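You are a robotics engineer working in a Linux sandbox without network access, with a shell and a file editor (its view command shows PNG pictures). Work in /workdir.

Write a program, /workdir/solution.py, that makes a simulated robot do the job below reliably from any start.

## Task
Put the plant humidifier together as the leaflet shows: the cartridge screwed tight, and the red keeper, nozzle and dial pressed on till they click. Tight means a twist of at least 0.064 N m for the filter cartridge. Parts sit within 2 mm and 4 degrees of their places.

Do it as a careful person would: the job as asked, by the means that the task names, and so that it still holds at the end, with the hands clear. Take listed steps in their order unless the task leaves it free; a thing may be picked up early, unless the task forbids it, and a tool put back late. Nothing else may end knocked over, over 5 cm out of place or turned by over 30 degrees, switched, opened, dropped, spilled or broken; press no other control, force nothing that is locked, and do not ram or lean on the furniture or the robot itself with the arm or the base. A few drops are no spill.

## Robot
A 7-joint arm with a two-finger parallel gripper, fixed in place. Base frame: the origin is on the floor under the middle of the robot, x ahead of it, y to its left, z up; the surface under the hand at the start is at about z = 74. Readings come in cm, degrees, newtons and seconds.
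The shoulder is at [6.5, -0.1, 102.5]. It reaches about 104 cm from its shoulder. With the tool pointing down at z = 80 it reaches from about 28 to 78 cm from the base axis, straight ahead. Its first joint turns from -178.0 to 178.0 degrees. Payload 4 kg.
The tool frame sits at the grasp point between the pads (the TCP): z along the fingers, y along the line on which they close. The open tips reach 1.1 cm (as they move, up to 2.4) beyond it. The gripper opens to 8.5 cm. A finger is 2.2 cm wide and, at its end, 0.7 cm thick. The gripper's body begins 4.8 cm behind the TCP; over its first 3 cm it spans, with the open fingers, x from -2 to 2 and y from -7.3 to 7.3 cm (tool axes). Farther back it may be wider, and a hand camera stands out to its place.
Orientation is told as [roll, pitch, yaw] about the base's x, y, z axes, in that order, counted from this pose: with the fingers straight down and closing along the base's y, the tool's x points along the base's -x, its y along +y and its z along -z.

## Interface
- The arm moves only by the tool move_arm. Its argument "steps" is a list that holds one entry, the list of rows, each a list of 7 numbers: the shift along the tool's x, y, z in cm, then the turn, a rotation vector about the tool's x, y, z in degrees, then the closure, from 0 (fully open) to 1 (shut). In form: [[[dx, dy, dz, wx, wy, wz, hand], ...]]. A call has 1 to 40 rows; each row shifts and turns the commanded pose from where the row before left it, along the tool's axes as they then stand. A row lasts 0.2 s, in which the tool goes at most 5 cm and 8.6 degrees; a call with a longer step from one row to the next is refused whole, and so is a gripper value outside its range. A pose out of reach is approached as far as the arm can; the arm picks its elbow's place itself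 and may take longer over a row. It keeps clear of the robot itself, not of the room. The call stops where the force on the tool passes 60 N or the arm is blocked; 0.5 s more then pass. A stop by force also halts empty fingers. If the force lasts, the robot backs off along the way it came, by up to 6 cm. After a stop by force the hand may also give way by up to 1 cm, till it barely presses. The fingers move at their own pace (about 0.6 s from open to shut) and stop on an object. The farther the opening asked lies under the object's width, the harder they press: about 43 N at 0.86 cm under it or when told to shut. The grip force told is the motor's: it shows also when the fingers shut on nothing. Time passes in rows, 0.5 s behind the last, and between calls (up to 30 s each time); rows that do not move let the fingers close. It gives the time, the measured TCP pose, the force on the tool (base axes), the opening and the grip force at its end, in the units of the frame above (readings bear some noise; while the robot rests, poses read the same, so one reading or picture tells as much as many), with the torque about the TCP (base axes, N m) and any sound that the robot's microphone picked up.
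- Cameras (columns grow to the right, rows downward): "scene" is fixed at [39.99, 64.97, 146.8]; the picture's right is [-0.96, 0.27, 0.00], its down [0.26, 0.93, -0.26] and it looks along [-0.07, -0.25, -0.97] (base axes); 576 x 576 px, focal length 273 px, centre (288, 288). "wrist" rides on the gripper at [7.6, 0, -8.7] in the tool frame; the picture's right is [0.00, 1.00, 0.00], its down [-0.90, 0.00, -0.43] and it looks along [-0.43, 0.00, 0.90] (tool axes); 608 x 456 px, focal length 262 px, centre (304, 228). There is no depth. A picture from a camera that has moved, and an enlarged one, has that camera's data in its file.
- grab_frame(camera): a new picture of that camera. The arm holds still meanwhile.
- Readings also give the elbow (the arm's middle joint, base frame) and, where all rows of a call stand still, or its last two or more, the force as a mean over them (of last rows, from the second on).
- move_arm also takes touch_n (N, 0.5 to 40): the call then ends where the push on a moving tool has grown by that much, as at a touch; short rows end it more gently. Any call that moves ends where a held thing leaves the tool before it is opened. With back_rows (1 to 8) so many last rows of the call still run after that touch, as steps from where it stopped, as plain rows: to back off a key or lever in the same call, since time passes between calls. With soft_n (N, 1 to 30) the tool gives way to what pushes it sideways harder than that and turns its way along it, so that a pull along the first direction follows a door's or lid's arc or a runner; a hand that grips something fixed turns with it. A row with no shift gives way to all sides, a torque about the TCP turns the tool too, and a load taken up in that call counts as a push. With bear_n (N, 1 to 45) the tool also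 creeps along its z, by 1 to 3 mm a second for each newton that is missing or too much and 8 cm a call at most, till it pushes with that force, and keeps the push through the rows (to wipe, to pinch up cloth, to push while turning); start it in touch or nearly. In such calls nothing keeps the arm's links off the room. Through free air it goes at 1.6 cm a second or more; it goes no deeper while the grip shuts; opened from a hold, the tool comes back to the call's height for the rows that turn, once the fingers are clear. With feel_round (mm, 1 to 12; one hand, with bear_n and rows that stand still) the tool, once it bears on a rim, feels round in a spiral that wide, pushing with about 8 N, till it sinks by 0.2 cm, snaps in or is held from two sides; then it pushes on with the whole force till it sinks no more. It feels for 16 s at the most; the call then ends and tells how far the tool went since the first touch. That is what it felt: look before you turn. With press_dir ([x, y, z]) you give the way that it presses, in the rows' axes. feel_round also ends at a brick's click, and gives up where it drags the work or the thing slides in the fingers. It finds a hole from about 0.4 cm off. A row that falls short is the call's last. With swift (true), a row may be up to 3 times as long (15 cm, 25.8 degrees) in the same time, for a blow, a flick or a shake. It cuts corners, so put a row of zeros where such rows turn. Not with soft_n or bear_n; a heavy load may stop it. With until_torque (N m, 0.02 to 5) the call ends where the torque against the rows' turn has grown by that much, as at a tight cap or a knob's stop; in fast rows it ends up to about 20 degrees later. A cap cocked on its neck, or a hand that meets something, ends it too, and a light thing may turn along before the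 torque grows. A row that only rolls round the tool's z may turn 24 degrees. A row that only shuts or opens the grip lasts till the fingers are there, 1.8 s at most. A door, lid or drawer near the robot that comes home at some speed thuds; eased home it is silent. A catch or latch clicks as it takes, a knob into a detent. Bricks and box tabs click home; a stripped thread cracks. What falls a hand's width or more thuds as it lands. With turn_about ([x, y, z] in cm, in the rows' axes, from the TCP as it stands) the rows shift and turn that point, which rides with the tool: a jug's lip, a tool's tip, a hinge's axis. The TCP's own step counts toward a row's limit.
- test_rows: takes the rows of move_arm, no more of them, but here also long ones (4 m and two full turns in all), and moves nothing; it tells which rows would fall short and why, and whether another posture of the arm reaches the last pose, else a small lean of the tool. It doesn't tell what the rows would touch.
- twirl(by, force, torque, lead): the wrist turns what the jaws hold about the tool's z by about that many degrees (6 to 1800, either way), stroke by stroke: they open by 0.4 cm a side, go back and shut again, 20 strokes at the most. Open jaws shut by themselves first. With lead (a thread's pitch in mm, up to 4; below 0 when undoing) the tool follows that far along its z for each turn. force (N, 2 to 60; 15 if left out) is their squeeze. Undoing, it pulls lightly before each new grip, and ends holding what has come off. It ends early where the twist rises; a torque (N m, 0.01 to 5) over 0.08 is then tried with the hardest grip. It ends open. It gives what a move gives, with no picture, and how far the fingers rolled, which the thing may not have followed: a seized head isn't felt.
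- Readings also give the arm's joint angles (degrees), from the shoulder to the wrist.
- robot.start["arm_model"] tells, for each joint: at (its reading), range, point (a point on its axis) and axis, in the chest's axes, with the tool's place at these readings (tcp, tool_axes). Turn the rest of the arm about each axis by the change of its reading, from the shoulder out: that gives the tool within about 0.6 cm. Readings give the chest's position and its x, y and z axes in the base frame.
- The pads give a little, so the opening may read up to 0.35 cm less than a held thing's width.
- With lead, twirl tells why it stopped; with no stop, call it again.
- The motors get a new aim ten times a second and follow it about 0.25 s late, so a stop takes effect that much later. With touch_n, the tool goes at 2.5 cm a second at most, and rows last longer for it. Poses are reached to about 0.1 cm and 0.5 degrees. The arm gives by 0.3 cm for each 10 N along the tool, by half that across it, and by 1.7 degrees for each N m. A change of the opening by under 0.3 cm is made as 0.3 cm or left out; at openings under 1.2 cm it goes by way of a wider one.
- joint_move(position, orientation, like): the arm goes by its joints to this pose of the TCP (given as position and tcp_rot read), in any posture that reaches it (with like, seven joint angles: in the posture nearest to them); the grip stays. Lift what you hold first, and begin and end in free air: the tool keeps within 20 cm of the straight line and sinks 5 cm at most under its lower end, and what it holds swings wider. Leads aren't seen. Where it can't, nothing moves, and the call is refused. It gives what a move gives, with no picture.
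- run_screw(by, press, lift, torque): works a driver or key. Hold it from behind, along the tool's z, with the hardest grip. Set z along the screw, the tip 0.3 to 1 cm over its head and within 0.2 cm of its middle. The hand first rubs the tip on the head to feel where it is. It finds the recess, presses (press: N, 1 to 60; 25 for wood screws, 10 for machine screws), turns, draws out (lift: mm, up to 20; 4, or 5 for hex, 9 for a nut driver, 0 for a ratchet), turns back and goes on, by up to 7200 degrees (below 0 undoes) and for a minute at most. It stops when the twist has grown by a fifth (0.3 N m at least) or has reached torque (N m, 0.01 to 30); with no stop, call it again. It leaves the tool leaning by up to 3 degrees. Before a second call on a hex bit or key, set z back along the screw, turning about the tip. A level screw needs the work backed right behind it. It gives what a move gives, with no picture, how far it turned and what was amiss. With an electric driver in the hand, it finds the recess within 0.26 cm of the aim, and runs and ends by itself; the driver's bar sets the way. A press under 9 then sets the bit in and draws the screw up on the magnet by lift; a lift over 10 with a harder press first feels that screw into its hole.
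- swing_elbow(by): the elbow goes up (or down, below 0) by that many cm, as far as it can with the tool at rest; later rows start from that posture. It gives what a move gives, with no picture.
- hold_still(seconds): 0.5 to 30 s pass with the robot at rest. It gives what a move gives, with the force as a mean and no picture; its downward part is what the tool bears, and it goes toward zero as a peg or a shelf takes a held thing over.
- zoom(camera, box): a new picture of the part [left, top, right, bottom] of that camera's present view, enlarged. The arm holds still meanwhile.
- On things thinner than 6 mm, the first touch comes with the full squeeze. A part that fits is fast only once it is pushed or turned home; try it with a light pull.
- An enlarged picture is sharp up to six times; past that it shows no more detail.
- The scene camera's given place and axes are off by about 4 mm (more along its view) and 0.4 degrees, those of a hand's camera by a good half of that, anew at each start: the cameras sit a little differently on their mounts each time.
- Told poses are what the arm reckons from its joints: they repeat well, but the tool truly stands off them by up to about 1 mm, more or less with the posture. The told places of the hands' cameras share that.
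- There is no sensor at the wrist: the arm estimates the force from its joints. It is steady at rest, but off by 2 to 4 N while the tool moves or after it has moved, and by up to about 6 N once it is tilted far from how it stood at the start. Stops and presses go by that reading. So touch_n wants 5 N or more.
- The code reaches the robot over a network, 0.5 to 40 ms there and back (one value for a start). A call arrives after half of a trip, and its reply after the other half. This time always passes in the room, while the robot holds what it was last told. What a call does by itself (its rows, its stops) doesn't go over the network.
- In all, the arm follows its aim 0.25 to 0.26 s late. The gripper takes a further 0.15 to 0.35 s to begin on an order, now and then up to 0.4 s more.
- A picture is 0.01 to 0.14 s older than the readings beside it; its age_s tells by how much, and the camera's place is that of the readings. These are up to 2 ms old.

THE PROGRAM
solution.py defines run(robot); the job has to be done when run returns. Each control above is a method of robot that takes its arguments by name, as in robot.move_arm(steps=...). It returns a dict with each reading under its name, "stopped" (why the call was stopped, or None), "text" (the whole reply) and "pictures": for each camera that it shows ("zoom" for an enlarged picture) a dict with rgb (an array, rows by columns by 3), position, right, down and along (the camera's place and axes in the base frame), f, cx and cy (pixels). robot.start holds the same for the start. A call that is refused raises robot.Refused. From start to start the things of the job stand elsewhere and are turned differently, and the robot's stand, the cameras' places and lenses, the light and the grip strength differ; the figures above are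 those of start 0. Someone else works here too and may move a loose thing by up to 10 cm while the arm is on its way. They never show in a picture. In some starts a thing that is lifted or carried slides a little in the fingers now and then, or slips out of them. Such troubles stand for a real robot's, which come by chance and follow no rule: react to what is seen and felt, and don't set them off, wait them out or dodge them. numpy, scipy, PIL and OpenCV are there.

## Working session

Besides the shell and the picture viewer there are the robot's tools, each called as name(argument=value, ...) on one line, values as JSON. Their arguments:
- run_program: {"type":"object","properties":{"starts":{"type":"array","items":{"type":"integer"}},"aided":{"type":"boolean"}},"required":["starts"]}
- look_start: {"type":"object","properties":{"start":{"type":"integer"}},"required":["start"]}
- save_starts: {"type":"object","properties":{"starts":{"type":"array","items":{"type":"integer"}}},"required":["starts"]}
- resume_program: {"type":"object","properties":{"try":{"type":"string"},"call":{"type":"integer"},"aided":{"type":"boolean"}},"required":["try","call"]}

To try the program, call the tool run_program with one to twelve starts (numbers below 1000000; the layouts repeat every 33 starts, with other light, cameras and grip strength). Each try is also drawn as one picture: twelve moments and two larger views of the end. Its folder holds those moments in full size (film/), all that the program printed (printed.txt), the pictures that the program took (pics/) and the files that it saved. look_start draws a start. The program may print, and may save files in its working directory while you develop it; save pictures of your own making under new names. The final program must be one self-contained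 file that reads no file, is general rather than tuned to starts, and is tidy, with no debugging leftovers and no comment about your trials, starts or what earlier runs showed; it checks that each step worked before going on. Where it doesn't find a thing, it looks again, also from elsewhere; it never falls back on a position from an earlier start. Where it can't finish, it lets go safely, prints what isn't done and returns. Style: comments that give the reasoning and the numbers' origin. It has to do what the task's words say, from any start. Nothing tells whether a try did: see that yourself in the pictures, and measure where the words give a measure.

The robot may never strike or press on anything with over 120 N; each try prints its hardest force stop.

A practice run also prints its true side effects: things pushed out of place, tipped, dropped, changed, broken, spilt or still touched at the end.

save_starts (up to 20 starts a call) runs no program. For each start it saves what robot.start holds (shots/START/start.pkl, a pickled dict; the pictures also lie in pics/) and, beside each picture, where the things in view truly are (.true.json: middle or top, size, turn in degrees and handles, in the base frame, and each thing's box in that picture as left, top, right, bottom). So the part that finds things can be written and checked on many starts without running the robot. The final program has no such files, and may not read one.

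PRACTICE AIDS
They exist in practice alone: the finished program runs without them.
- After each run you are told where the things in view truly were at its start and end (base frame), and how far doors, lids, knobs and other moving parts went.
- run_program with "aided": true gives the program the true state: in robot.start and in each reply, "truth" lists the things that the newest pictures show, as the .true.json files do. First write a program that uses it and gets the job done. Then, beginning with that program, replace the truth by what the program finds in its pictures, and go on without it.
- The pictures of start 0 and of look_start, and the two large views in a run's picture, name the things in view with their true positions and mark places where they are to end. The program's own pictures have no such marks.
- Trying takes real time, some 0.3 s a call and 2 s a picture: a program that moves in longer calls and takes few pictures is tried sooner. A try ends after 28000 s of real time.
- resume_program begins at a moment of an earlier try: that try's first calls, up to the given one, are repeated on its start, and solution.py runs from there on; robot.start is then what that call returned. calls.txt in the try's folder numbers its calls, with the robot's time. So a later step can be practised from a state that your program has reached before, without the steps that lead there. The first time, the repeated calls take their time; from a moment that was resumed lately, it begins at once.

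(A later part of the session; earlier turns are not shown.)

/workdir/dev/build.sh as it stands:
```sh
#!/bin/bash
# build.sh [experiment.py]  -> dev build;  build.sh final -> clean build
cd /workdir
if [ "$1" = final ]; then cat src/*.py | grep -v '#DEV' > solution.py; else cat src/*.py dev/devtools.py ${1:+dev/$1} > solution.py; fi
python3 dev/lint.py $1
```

run_program(starts=[154,155,156,157,158,159,160,161,162,163,164,165], aided=true)

```text
start 154: the program ran to its end; ended at 977 s after 590 calls; force stops 0; side effects: none; picture: runs/041_start154/film.png
truly, at the start (base frame, cm): humidifier base middle [49.8, 49.2, 77.0], turned -43.0 degrees; float ring middle [34.6, 62.8, 74.7], turned 32.0 degrees; humidifier tank middle [20.8, 55.9, 79.0], turned 49.0 degrees; mist pipe middle [74.2, 38.6, 81.5], turned 101.0 degrees; tank lid middle [59.3, 37.5, 75.4], turned 134.0 degrees; float keeper middle [46.9, 65.6, 74.7], turned -83.0 degrees; filter cartridge middle [28.5, 44.5, 75.3], turned -40.0 degrees; mist nozzle middle [41.8, 26.4, 75.3], turned -95.0 degrees; mist dial middle [49.7, 22.4, 74.9], turned 15.0 degrees; heat sink middle [13.5, 65.5, 75.5], turned 135.0 degrees; light module middle [5.2, 64.9, 74.9], turned 135.0 degrees; heat sink middle [19.0, 71.1, 75.5], turned 135.0 degrees; thumb knob middle [26.0, 69.5, 75.3], turned 135.0 degrees; pot saucer middle [-2.5, 76.7, 75.7], turned -45.0 degrees; lamp shade middle [24.3, 76.7, 76.2], turned 135.0 degrees; thumb knob middle [31.3, 74.8, 75.3], turned 135.0 degrees
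truly, at the end (base frame, cm): humidifier base middle [49.7, 49.2, 77.0], turned -42.0 degrees; humidifier tank middle [51.2, 51.0, 83.4], turned 22.0 degrees; tank lid middle [51.2, 51.0, 89.1], turned 148.0 degrees; mist nozzle middle [51.2, 51.0, 92.8], turned 8.0 degrees; mist dial middle [45.4, 44.4, 77.8], turned -100.0 degrees
At the float ring: the float ring has been moved.
The humidifier is put together.

start 155: the program ran to its end; ended at 984 s after 605 calls; force stops 0; side effects: none; picture: runs/041_start155/film.png
truly, at the start (base frame, cm): humidifier base middle [45.8, 43.2, 77.0], turned -39.0 degrees; float ring middle [28.8, 40.5, 74.7], turned 21.0 degrees; humidifier tank middle [39.4, 61.5, 79.0], turned -133.0 degrees; mist pipe middle [64.6, 37.6, 81.5], turned 134.0 degrees; tank lid middle [53.7, 28.6, 75.4], turned -145.0 degrees; float keeper middle [29.0, 54.4, 74.7], turned 140.0 degrees; filter cartridge middle [32.2, 68.7, 75.3], turned 80.0 degrees; mist nozzle middle [50.9, 15.3, 75.3], turned -112.0 degrees; mist dial middle [67.3, 33.0, 74.9], turned -73.0 degrees; heat sink middle [13.5, 65.5, 75.5], turned 135.0 degrees; light module middle [5.2, 64.9, 74.9], turned 135.0 degrees; heat sink middle [19.0, 71.1, 75.5], turned 135.0 degrees; thumb knob middle [26.0, 69.5, 75.3], turned 135.0 degrees
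truly, at the end (base frame, cm): humidifier base middle [45.8, 43.2, 77.0], turned -42.0 degrees; humidifier tank middle [47.4, 45.0, 83.4], turned -146.0 degrees; mist pipe middle [47.4, 45.0, 84.9], turned 149.0 degrees; tank lid middle [47.4, 45.0, 89.1], turned -130.0 degrees; mist nozzle middle [47.4, 45.0, 92.8], turned -83.0 degrees; mist dial middle [41.5, 38.5, 77.8], turned -10.0 degrees; heat sink middle [13.5, 65.5, 75.5], turned 135.0 degrees; thumb knob middle [26.0, 69.5, 75.3], turned 135.0 degrees
The humidifier is put together.

start 156: the program ran to its end; ended at 841 s after 520 calls; force stops 0; side effects: none; picture: runs/041_start156/film.png
truly, at the start (base frame, cm): humidifier base middle [36.2, 53.4, 77.0], turned -36.0 degrees; float ring middle [25.2, 57.9, 74.7], turned 154.0 degrees; humidifier tank middle [31.5, 71.9, 79.0], turned 75.0 degrees; mist pipe middle [59.8, 42.2, 81.5], turned 104.0 degrees; tank lid middle [44.5, 27.9, 75.4], turned 78.0 degrees; float keeper middle [30.7, 41.0, 74.7], turned -113.0 degrees; filter cartridge middle [14.3, 65.6, 75.3], turned 48.0 degrees; mist nozzle middle [22.8, 45.0, 75.3], turned 61.0 degrees; mist dial middle [34.1, 33.2, 74.9], turned 66.0 degrees; light module middle [-5.4, 68.4, 74.9], turned 135.0 degrees; heat sink middle [2.9, 69.1, 75.5], turned 135.0 degrees
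truly, at the end (base frame, cm): humidifier base middle [36.1, 53.9, 77.0], turned -44.0 degrees; humidifier tank middle [37.8, 55.6, 83.4], turned 66.0 degrees; mist pipe middle [37.8, 55.6, 84.9], turned 126.0 degrees; tank lid middle [37.8, 55.6, 89.1], turned 102.0 degrees; mist nozzle middle [37.8, 55.6, 92.8], turned 51.0 degrees; mist dial middle [31.7, 49.3, 77.8], turned -162.0 degrees; heat sink middle [2.9, 69.1, 75.5], turned 135.0 degrees
The humidifier is put together.

start 157: the program ran to its end; ended at 999 s after 614 calls; force stops 0; side effects: none; picture: runs/041_start157/film.png
truly, at the start (base frame, cm): humidifier base middle [45.2, 40.7, 77.0], turned -49.0 degrees; float ring middle [31.9, 42.5, 74.7], turned 130.0 degrees; humidifier tank middle [33.9, 54.5, 79.0], turned 56.0 degrees; mist pipe middle [66.5, 34.3, 81.5], turned 139.0 degrees; tank lid middle [56.1, 30.9, 75.4], turned 135.0 degrees; float keeper middle [32.2, 35.9, 74.7], turned -56.0 degrees; filter cartridge middle [21.3, 40.9, 75.3], turned 40.0 degrees; mist nozzle middle [45.9, 26.0, 75.3], turned 31.0 degrees; mist dial middle [49.5, 15.3, 74.9], turned -17.0 degrees; white name label middle [71.4, 11.3, 78.7], turned -45.0 degrees; purple name label middle [75.7, 15.6, 78.7], turned -45.0 degrees; label holder middle [73.5, 13.4, 75.5], turned -45.0 degrees; purple corm cup middle [76.2, 3.7, 77.6], turned -125.0 degrees
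truly, at the end (base frame, cm): humidifier base middle [53.5, 45.7, 77.0], turned -57.0 degrees; humidifier tank middle [55.6, 46.9, 83.4], turned 35.0 degrees; tank lid middle [55.6, 46.9, 89.1], turned 131.0 degrees; mist nozzle middle [55.6, 46.9, 92.8], turned -35.0 degrees; mist dial middle [48.2, 42.2, 77.8], turned 146.0 degrees; heat sink middle [10.0, 62.0, 75.5], turned 135.0 degrees; thumb knob middle [22.4, 66.0, 75.3], turned 135.0 degrees; heat sink middle [15.5, 67.5, 75.5], turned 135.0 degrees
At the float ring: the base is not where it was.
The humidifier is put together.

start 158: the program ran to its end; ended at 945 s after 603 calls; force stops 0; side effects: none; picture: runs/041_start158/film.png
truly, at the start (base frame, cm): humidifier base middle [49.2, 44.1, 77.0], turned 143.0 degrees; float ring middle [34.2, 44.1, 74.7], turned -143.0 degrees; humidifier tank middle [36.7, 60.8, 79.0], turned -19.0 degrees; mist pipe middle [67.1, 32.0, 81.5], turned 124.0 degrees; tank lid middle [51.3, 22.8, 75.4], turned -102.0 degrees; float keeper middle [21.9, 53.3, 74.7], turned 143.0 degrees; filter cartridge middle [20.0, 45.4, 75.3], turned -73.0 degrees; mist nozzle middle [24.7, 38.4, 75.3], turned 145.0 degrees; mist dial middle [62.5, 42.7, 74.9], turned -35.0 degrees; heat sink middle [10.0, 62.0, 75.5], turned 135.0 degrees; light module middle [1.7, 61.4, 74.9], turned 135.0 degrees; heat sink middle [15.5, 67.5, 75.5], turned 135.0 degrees; thumb knob middle [22.4, 66.0, 75.3], turned 135.0 degrees; lamp shade middle [20.8, 73.1, 76.2], turned 135.0 degrees; thumb knob middle [27.7, 71.3, 75.3], turned 135.0 degrees; pot saucer middle [-6.0, 73.2, 75.7], turned -45.0 degrees
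truly, at the end (base frame, cm): humidifier base middle [43.7, 38.0, 77.0], turned -78.0 degrees; humidifier tank middle [46.0, 38.4, 83.4], turned -38.0 degrees; mist pipe middle [46.0, 38.4, 84.9], turned 142.0 degrees; tank lid middle [46.0, 38.4, 89.1], turned -84.0 degrees; mist nozzle middle [46.0, 38.5, 92.8], turned 124.0 degrees; mist dial middle [37.4, 36.6, 77.8], turned -83.0 degrees; heat sink middle [10.0, 62.0, 75.5], turned 135.0 degrees; thumb knob middle [22.4, 66.0, 75.3], turned 135.0 degrees; heat sink middle [15.5, 67.5, 75.5], turned 135.0 degrees; light module middle [1.7, 61.4, 74.9], turned 135.0 degrees
The humidifier is put together.

start 159: the program ran to its end; ended at 953 s after 591 calls; force stops 0; side effects: none; picture: runs/041_start159/film.png
truly, at the start (base frame, cm): humidifier base middle [51.5, 34.2, 77.0], turned -44.0 degrees; float ring middle [25.6, 44.0, 74.7], turned -24.0 degrees; humidifier tank middle [42.1, 47.0, 79.0], turned 140.0 degrees; mist pipe middle [79.8, 31.7, 81.5], turned 152.0 degrees; tank lid middle [64.5, 27.6, 75.4], turned 142.0 degrees; float keeper middle [54.8, 22.7, 74.7], turned 56.0 degrees; filter cartridge middle [33.3, 36.2, 75.3], turned -169.0 degrees; mist nozzle middle [45.5, 16.7, 75.3], turned 12.0 degrees; mist dial middle [59.6, 46.0, 74.9], turned -55.0 degrees; white name label middle [78.5, 4.2, 78.7], turned -45.0 degrees; purple corm cup middle [83.3, -3.4, 77.6], turned -125.0 degrees
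truly, at the end (base frame, cm): humidifier base middle [44.7, 29.8, 77.0], turned -86.0 degrees; humidifier tank middle [47.2, 30.0, 83.4], turned 125.0 degrees; mist pipe middle [47.1, 30.0, 84.9], turned 119.0 degrees; tank lid middle [47.2, 30.0, 89.1], turned 154.0 degrees; mist nozzle middle [47.1, 30.0, 92.8], turned 87.0 degrees; mist dial middle [38.3, 29.4, 77.8], turned -133.0 degrees; heat sink middle [17.0, 54.9, 75.5], turned 135.0 degrees; thumb knob middle [29.5, 58.9, 75.3], turned 135.0 degrees; heat sink middle [22.6, 60.5, 75.5], turned 135.0 degrees; light module middle [8.8, 54.3, 74.9], turned 135.0 degrees; thumb knob middle [34.8, 64.2, 75.3], turned 135.0 degrees; lamp shade middle [27.9, 66.0, 76.2], turned 135.0 degrees
At the float ring: the base is not where it was.
The humidifier is put together.

start 160: the program ran to its end; ended at 992 s after 591 calls; force stops 0; side effects: none; picture: runs/041_start160/film.png
truly, at the start (base frame, cm): humidifier base middle [46.7, 36.1, 77.0], turned 161.0 degrees; float ring middle [53.2, 25.6, 74.7], turned -114.0 degrees; humidifier tank middle [35.5, 47.9, 79.0], turned 134.0 degrees; mist pipe middle [78.6, 43.4, 81.5], turned 159.0 degrees; tank lid middle [65.9, 28.1, 75.4], turned -133.0 degrees; float keeper middle [22.5, 50.7, 74.7], turned 143.0 degrees; filter cartridge middle [61.7, 48.2, 75.3], turned 126.0 degrees; mist nozzle middle [63.9, 39.9, 75.3], turned -21.0 degrees; mist dial middle [52.2, 15.4, 74.9], turned -54.0 degrees; white name label middle [78.5, 11.3, 78.7], turned -45.0 degrees; purple corm cup middle [83.3, 3.7, 77.6], turned -125.0 degrees; purple name label middle [82.7, 15.6, 78.7], turned -45.0 degrees; label holder middle [80.6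, 13.4, 75.5], turned -45.0 degrees
truly, at the end (base frame, cm): humidifier base middle [46.5, 35.8, 77.0], turned 152.0 degrees; humidifier tank middle [45.4, 33.7, 83.4], turned 116.0 degrees; tank lid middle [45.4, 33.6, 89.1], turned -118.0 degrees; mist nozzle middle [45.4, 33.7, 92.8], turned -16.0 degrees; mist dial middle [49.5, 41.5, 77.8], turned 1.0 degrees; heat sink middle [17.0, 62.0, 75.5], turned 135.0 degrees; light module middle [8.8, 61.4, 74.9], turned 135.0 degrees; heat sink middle [22.6, 67.5, 75.5], turned 135.0 degrees; thumb knob middle [29.5, 66.0, 75.3], turned 135.0 degrees
The humidifier is put together.

start 161: the program ran to its end; ended at 954 s after 596 calls; force stops 0; side effects: none; picture: runs/041_start161/film.png
truly, at the start (base frame, cm): humidifier base middle [48.5, 46.4, 77.0], turned -50.0 degrees; float ring middle [38.8, 32.4, 74.7], turned 156.0 degrees; humidifier tank middle [40.6, 61.8, 79.0], turned -29.0 degrees; mist pipe middle [63.8, 42.7, 81.5], turned 147.0 degrees; tank lid middle [60.5, 32.2, 75.4], turned 46.0 degrees; float keeper middle [33.9, 32.9, 74.7], turned -139.0 degrees; filter cartridge middle [30.7, 49.3, 75.3], turned 73.0 degrees; mist nozzle middle [48.1, 23.2, 75.3], turned -61.0 degrees; mist dial middle [36.5, 41.1, 74.9], turned -129.0 degrees; white name label middle [75.0, 14.8, 78.7], turned -45.0 degrees; purple name label middle [79.2, 19.1, 78.7], turned -45.0 degrees; label holder middle [77.1, 17.0, 75.5], turned -45.0 degrees; purple corm cup middle [79.8, 7.2, 77.6], turned -125.0 degrees
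truly, at the end (base frame, cm): humidifier base middle [48.6, 46.4, 77.0], turned -52.0 degrees; humidifier tank middle [50.4, 47.9, 83.4], turned -47.0 degrees; mist pipe middle [50.4, 47.9, 84.9], turned 155.0 degrees; tank lid middle [50.4, 47.9, 89.1], turned 62.0 degrees; mist nozzle middle [50.4, 47.9, 92.8], turned -43.0 degrees; mist dial middle [43.6, 42.4, 77.8], turned -117.0 degrees; heat sink middle [13.5, 65.5, 75.5], turned 135.0 degrees; thumb knob middle [26.0, 69.5, 75.3], turned 135.0 degrees
At the keeper: the keeper has been moved.
The humidifier is put together.

start 162: the program ran to its end; ended at 886 s after 549 calls; force stops 0; side effects: none; picture: runs/041_start162/film.png
truly, at the start (base frame, cm): humidifier base middle [37.4, 47.8, 77.0], turned -52.0 degrees; float ring middle [22.3, 55.9, 74.7], turned 1.0 degrees; humidifier tank middle [30.7, 67.5, 79.0], turned 177.0 degrees; mist pipe middle [55.8, 47.3, 81.5], turned 153.0 degrees; tank lid middle [51.6, 35.4, 75.4], turned 140.0 degrees; float keeper middle [23.5, 48.1, 74.7], turned 118.0 degrees; filter cartridge middle [16.7, 60.7, 75.3], turned 169.0 degrees; mist nozzle middle [41.8, 27.6, 75.3], turned -104.0 degrees; mist dial middle [46.1, 60.9, 74.9], turned 33.0 degrees; heat sink middle [2.9, 69.1, 75.5], turned 135.0 degrees; light module middle [-5.4, 68.4, 74.9], turned 135.0 degrees; heat sink middle [8.4, 74.6, 75.5], turned 135.0 degrees; thumb knob middle [15.3, 73.0, 75.3], turned 135.0 degrees
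truly, at the end (base frame, cm): humidifier base middle [37.5, 47.8, 77.0], turned -52.0 degrees; humidifier tank middle [39.3, 49.2, 83.4], turned 164.0 degrees; mist pipe middle [39.4, 49.2, 84.9], turned 163.0 degrees; tank lid middle [39.3, 49.2, 89.1], turned 157.0 degrees; mist nozzle middle [39.4, 49.2, 92.8], turned -86.0 degrees; mist dial middle [32.5, 43.8, 77.8], turned -76.0 degrees; heat sink middle [2.9, 69.1, 75.5], turned 135.0 degrees
At the lid: the lid has been moved.
The humidifier is put together.

start 163: the program ran to its end; ended at 1018 s after 635 calls; force stops 0; side effects: none; picture: runs/041_start163/film.png
truly, at the start (base frame, cm): humidifier base middle [54.4, 37.8, 77.0], turned 114.0 degrees; float ring middle [52.4, 8.5, 74.7], turned 67.0 degrees; humidifier tank middle [43.2, 56.2, 79.0], turned 111.0 degrees; mist pipe middle [72.4, 35.4, 81.5], turned 107.0 degrees; tank lid middle [61.8, 20.2, 75.4], turned -157.0 degrees; float keeper middle [38.8, 21.8, 74.7], turned 166.0 degrees; filter cartridge middle [22.2, 44.0, 75.3], turned 139.0 degrees; mist nozzle middle [42.4, 28.1, 75.3], turned -1.0 degrees; mist dial middle [32.1, 36.4, 74.9], turned 40.0 degrees; light module middle [8.8, 54.3, 74.9], turned 135.0 degrees; heat sink middle [17.0, 54.9, 75.5], turned 135.0 degrees; heat sink middle [22.6, 60.5, 75.5], turned 135.0 degrees; pot saucer middle [1.1, 66.1, 75.7], turned -45.0 degrees
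truly, at the end (base frame, cm): humidifier base middle [49.8, 36.2, 77.0], turned -99.0 degrees; humidifier tank middle [52.2, 35.8, 83.4], turned 93.0 degrees; mist pipe middle [52.1, 35.8, 84.9], turned 118.0 degrees; tank lid middle [52.2, 35.8, 89.1], turned -139.0 degrees; mist nozzle middle [52.1, 35.8, 92.8], turned 47.0 degrees; mist dial middle [43.5, 37.2, 77.8], turned 120.0 degrees; heat sink middle [17.0, 54.9, 75.5], turned 135.0 degrees; thumb knob middle [29.5, 58.9, 75.3], turned 135.0 degrees; heat sink middle [22.6, 60.5, 75.5], turned 135.0 degrees; light module middle [8.8, 54.3, 74.9], turned 135.0 degrees; thumb knob middle [34.8, 64.2, 75.3], turned 135.0 degrees; lamp shade middle [27.9, 66.0, 76.2], turned 135.0 degrees
At the float ring: the base slipped out of the fingers.
At the float ring: the base slipped out of the fingers.
The humidifier is put together.

start 164: the program ran to its end; ended at 972 s after 605 calls; force stops 0; side effects: none; picture: runs/041_start164/film.png
truly, at the start (base frame, cm): humidifier base middle [46.4, 41.8, 77.0], turned -42.0 degrees; float ring middle [32.9, 31.1, 74.7], turned -126.0 degrees; humidifier tank middle [36.1, 56.8, 79.0], turned -46.0 degrees; mist pipe middle [65.5, 34.8, 81.5], turned 139.0 degrees; tank lid middle [55.6, 32.0, 75.4], turned 135.0 degrees; float keeper middle [38.8, 27.8, 74.7], turned 121.0 degrees; filter cartridge middle [25.2, 59.8, 75.3], turned -85.0 degrees; mist nozzle middle [47.3, 15.7, 75.3], turned 24.0 degrees; mist dial middle [46.5, 24.1, 74.9], turned 18.0 degrees; white name label middle [71.4, 11.3, 78.7], turned -45.0 degrees; purple name label middle [75.7, 15.6, 78.7], turned -45.0 degrees; label holder middle [73.5, 13.4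, 75.5], turned -45.0 degrees; purple corm cup middle [76.2, 3.7, 77.6], turned -125.0 degrees; white corm cup middle [82.6, 10.0, 77.6], turned 175.0 degrees
truly, at the end (base frame, cm): humidifier base middle [46.7, 42.1, 77.0], turned -47.0 degrees; humidifier tank middle [48.4, 43.8, 83.4], turned -58.0 degrees; mist pipe middle [48.4, 43.8, 84.9], turned 156.0 degrees; tank lid middle [48.4, 43.8, 89.1], turned 119.0 degrees; mist nozzle middle [48.4, 43.8, 92.8], turned 50.0 degrees; mist dial middle [42.0, 37.8, 77.8], turned 168.0 degrees; heat sink middle [10.0, 62.0, 75.5], turned 135.0 degrees; thumb knob middle [22.4, 66.0, 75.3], turned 135.0 degrees; heat sink middle [15.5, 67.5, 75.5], turned 135.0 degrees
At the cartridge: the cartridge has been moved.
The humidifier is put together.

start 165: the program ran to its end; ended at 842 s after 508 calls; force stops 0; side effects: none; picture: runs/041_start165/film.png
truly, at the start (base frame, cm): humidifier base middle [35.5, 51.0, 77.0], turned -48.0 degrees; float ring middle [21.0, 43.7, 74.7], turned -84.0 degrees; humidifier tank middle [28.3, 64.7, 79.0], turned 41.0 degrees; mist pipe middle [64.3, 35.1, 81.5], turned 152.0 degrees; tank lid middle [45.0, 34.4, 75.4], turned 16.0 degrees; float keeper middle [21.9, 57.1, 74.7], turned 119.0 degrees; filter cartridge middle [40.3, 23.3, 75.3], turned 123.0 degrees; mist nozzle middle [53.3, 47.1, 75.3], turned -151.0 degrees; mist dial middle [69.9, 48.2, 74.9], turned -4.0 degrees; white name label middle [67.9, 14.8, 78.7], turned -45.0 degrees; purple name label middle [72.1, 19.1, 78.7], turned -45.0 degrees
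truly, at the end (base frame, cm): humidifier base middle [35.5, 51.1, 77.0], turned -51.0 degrees; humidifier tank middle [37.3, 52.6, 83.4], turned 28.0 degrees; mist pipe middle [37.3, 52.6, 84.9], turned -179.0 degrees; tank lid middle [37.3, 52.7, 89.1], turned 32.0 degrees; mist nozzle middle [37.3, 52.6, 92.8], turned -135.0 degrees; mist dial middle [30.5, 47.1, 77.8], turned -98.0 degrees; heat sink middle [6.4, 65.5, 75.5], turned 135.0 degrees; thumb knob middle [18.9, 69.5, 75.3], turned 135.0 degrees; light module middle [-1.8, 64.9, 74.9], turned 135.0 degrees; heat sink middle [12.0, 71.1, 75.5], turned 135.0 degrees
The humidifier is put together.
```

```bash
cd /workdir && grep "BUG\|  go \|caught\|felt\|NOT FAST" runs/041*/log.txt | cut -c1-200; grep -h "heard\|stopped in" runs/041*/log.txt | sed "s/.*\['//" | sed 's/[0-9.]\+/N/g' | cut -c1-110 | sort | uniq -c | sort -rn | head; grep -h "press " runs/04[01]*/log.txt | sed 's/.*\[//; s/\].*//' | awk '{if($3>m)m=$3} END{print "max press",m}'; for d in runs/041_start*; do echo -n "$(grep -c 'twist at the wrist rose' $d/log.txt)/$(grep -c 'heard: snap' $d/log.txt) "; done; echo; rm -rf dev/src_v6; cp -r src dev/src_v6; cp solution.py dev/dev_v6.py; dev/build.sh final; cp solution.py dev/final_v3.py; wc -l solution.py; awk 'length>100' solution.py | wc -l; grep -n "say(\|log_\|keep(\|truth\|DEV\|open(" solution.py | head
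```

```text
     36 heard: snap']
      2 stopped in row N: the held thing left the tool; the commanded pose is now the measured one']
max press 29.6
2/3 2/3 2/3 2/3 2/3 2/3 2/3 2/3 2/3 2/3 2/3 2/3 
unused local radius circle
unused local z circle
unused local middle lining
unused local half_sizes lining
unused local points lambda
unused local pose edges
unused local eye edges
unused local hull __init__
unused local tone showing
unused local seen showing
unused local pixels showing
unused local rim fringe
unused local closure follow
unused local edge lying_grasps
unused local skipped parts
unused local balls rate
unused local headings grasps
unused local centre fan
unused local foot best_fit
unused local axes best_fit
unused local span fitted
unused local bottom measure
unused local middle measure
unused globals set()
unused members {'merit', 'fitted', 'best', 'moved', 'likeness', 'pose_at'}
long lines []
2207 solution.py
0
```

```bash
cd /workdir && sed -n '/    def hazard/,/    def viewpoint/p' src/60_bench.py | grep -v '#DEV'; sed -n '/^def retoned/,/^def coloured/p;/^def enclosed/,/def lookup/p' src/40_finding.py
```

```text
    def hazard(self, points):
        """About how likely a small part is to leave the table if it falls from the points.

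        It bounces and rolls some 5 cm after a short fall, and 0.6 of the height after a long one.
        """
        return np.exp(-self.ground.inland(points) / np.hypot(5.0, 0.6 * self.table(points)))

    def low_route(self, start, goal, balls):
        """The way with the least hazard from start to goal and its last step apart, or None.

        After a lift off the table it is sought by A*, in a 3 cm lattice that is sheared so
        as to hold both ends.
        """
        start = raised(start, max(0.0, MARGIN - clearance(placed(balls, start), [self.table])))
        obstacles, last = [self.table, *self.things()], np.rint((goal[0] - start[0]) / 3.0)
        if not last.any() or any(posture(*end, 1.0) is None for end in (start, goal)):
            return None
        turns = [start[1], *(axes for _, axes in swing_along(start, goal, 3.0, 3.5))]
        ends = [(end[0], gaps(placed(balls, end), obstacles)) for end in (start, goal)]
        steps = np.array(list(product((-1, 0, 1), repeat=3)))

        def pose_at(cell):
            share = norm(cell) ** 2 / (norm(cell) ** 2 + norm(last - cell) ** 2)
            point = start[0] + 3.0 * cell + share * (goal[0] - start[0] - 3.0 * last)
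            return point, turns[round(share * (len(turns) - 1))]

        def room(pose):
            """The clearance, or 0 if it is too little; close to the ends it may be as there."""
            needs = np.min([own + 0.5 * norm((pose[0] - end)[:2]) for end, own in ends], axis=0)
            found = gaps(placed(balls, pose), obstacles)
            fits = (found > np.minimum(needs, MARGIN) - 0.15).all()
            return max(found.min(), 0.01) if fits and posture(*pose, 1.0) is not None else 0.0

        ways, queue = {(): [start]}, [(0.0, 0.0, (0, 0, 0), ())]
        while queue and len(ways) < 4000:
            _, cost, cell, before = heappop(queue)
            if cell in ways:
                continue
            pose = pose_at(np.array(cell))
            gap, leg = room(pose), poses_along(ways[before][-1], pose, 1.75, 6.0)
            if not gap:
                ways[cell] = None
            elif all(map(room, leg[:-1])):
                if (cell == last).all():
                    return ways[before][1:], leg
                ways[cell] = ways[before] + leg
                # Each step costs a little in any case, and more if it is close to a thing.
                rates = 0.05 + 0.15 * np.exp(-gap / 2.0) + self.hazard(pose[0] + 1.5 * steps)
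                for onward, total in zip(cell + steps, cost + rates * norm(steps)):
                    heappush(queue, (total + 0.1 * norm(last - onward), total, tuple(onward), cell))
        return None

    def route(self, start, goal, balls, step, unseen):
        """Two legs of poses from start to goal: up and across, and down.

        The way across is as low as keeps the margin from all things, and over the height
        of unseen ones.
        """
        obstacles = [self.table, *self.things()]

        def room(poses, floor=0.0):
            swept = np.vstack([placed(balls, pose) for pose in poses])
            return min(clearance(swept, obstacles), clearance(swept, [self.table]) - floor)

        # Close to its ends a way cannot be freer than they are.
        needs = [min(MARGIN, room([pose])) - 0.15 for pose in (start, goal)]
        hop = norm((goal[0] - start[0])[:2]) < 1.0 and norm(turn_between(start[1], goal[1])) < 10
        climbs, lowest = ([start], [goal]), max(start[0][2], goal[0][2])
        for height in np.arange(lowest, max(lowest + 1.0, self.top + 44.0), 1.5):
            for climb, end, need in zip(climbs, (start, goal), needs):
                below = climb[-1][0][2]
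                for z in np.linspace(below, height, 2 + int(height - below))[1:]:
                    climb.append(within_reach(raised(end, z - end[0][2])))
                    if climb[-1] is None or room(climb[-1:]) < need:
                        raise Trouble("no free way up or down for the hand")
            tops = climbs[0][-1], climbs[1][-1]
            floor, need = (0.0, min(needs)) if hop else (unseen, MARGIN - 0.15)
            across = swing_along(*tops, step / 2, 3.5)
            if room(across, floor) >= need:
                # The arm lags, and would cut the first corner without a pause.
                return [*climbs[0][1:], tops[0], *across[::-2][::-1]], climbs[1][-2::-1]
        raise Trouble("no free way across for the hand")

    def viewpoint(self, part, height, distance, side=Z, slant=0.0, facing=0.0):
def retoned(view, tone):
    """The table's tone as a wide view shows it, if it fills 4 % of that, and the tone's drift.

    The table is paler towards one side, so the drift is a slope over the view.
    """
    places, drift = np.moveaxis(np.indices(view.past_hand.shape), 0, -1) / view.f, 0.0
    for _ in range(5):
        near = alike(view.tones, tone + drift) & view.past_hand
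        if near.sum() > 0.04 * view.past_hand.sum():
            offsets, tones = places - places[near].mean(axis=0), view.tones[near]
            spread = np.cov(offsets[near].T) + 0.01 * np.eye(2)    # a small patch tells little
            slope = np.linalg.solve(spread, offsets[near].T @ tones / len(tones))
            tone, drift = tones.mean(axis=0), offsets @ (slope * [1, 1, 0])
    return tone, drift


def coloured(view, colour, tone):
def enclosed(region):
    """The convex hull of a grid's cells."""
    hull = cv2.convexHull(np.argwhere(region)[:, ::-1])
    return cv2.fillConvexPoly(np.zeros(region.shape, np.uint8), hull, 1) > 0


class Ground:
    """A map of the table: where it is bare, and what else stands on it."""

    CELL, REACH = 0.5, 120.0

    def __init__(self, views, tone, parts, top):
        self.top = top
        steps = np.arange(-self.REACH, self.REACH, self.CELL)
        cells = np.stack([*np.meshgrid(steps, steps), np.full((len(steps),) * 2, top)], -1)
        bare, pale, dark = np.zeros((3, len(steps), len(steps)), bool)
        for view in views:
            free, (tone, drift) = view.past_hand.astype(np.uint8), retoned(view, tone)
            for part in parts:    # with 1.5 to spare for their shadows and the light they throw
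                balls = placed(part.balls, part.pose)[:, :3]
                hull = cv2.convexHull(view.project(balls).astype(np.int32))
                cv2.fillConvexPoly(free, hull, 0)
                cv2.polylines(free, [hull], True, 0, int(4.0 * view.scale(part.middle)))
            pixels = view.project(cells)
            seen = sample(free.astype(np.float32), pixels) > 0.99
            table = sample(coloured(view, "table", tone + drift), pixels) > 0.5
            red, blue, light = np.moveaxis(sample(view.tones, pixels) - tone, -1, 0)
            other = seen & ~table & (red - blue < 0.1)    # floor and wood are warmer than the table
            bare |= seen & table
            pale |= other & (light > -0.35)
            dark |= other
        patches, _ = ndimage.label(ndimage.binary_opening(bare, iterations=2))
        largest = patches == 1 + np.argmax(np.bincount(patches.ravel(), minlength=2)[1:])
        for part in parts:
            largest |= norm((cells - part.middle)[..., :2]) < part.radius + 0.5
        table = enclosed(largest)
        gangway = enclosed(table | (reach(cells) < 1.0)) & ~table    # between robot and table
        # Dark things beyond the table's edge are on the floor; pale ones may be a leaflet.
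        taken = ndimage.binary_opening(~bare & (pale & ~gangway | dark & table), iterations=1)
        taken = ndimage.binary_fill_holes(taken)
        self.to_clutter = self.CELL * distance_to(taken)
        self.to_edge = self.CELL * distance_to(~table)

    def lookup(self, field, points):
```

```bash
cd /workdir && wc -l solution.py && cmp solution.py dev/final_v3.py && echo same && python -c "import ast;ast.parse(open('solution.py').read())" && ls runs | tail -5
```

```text
2207 solution.py
same
041_start161
041_start162
041_start163
041_start164
041_start165
```

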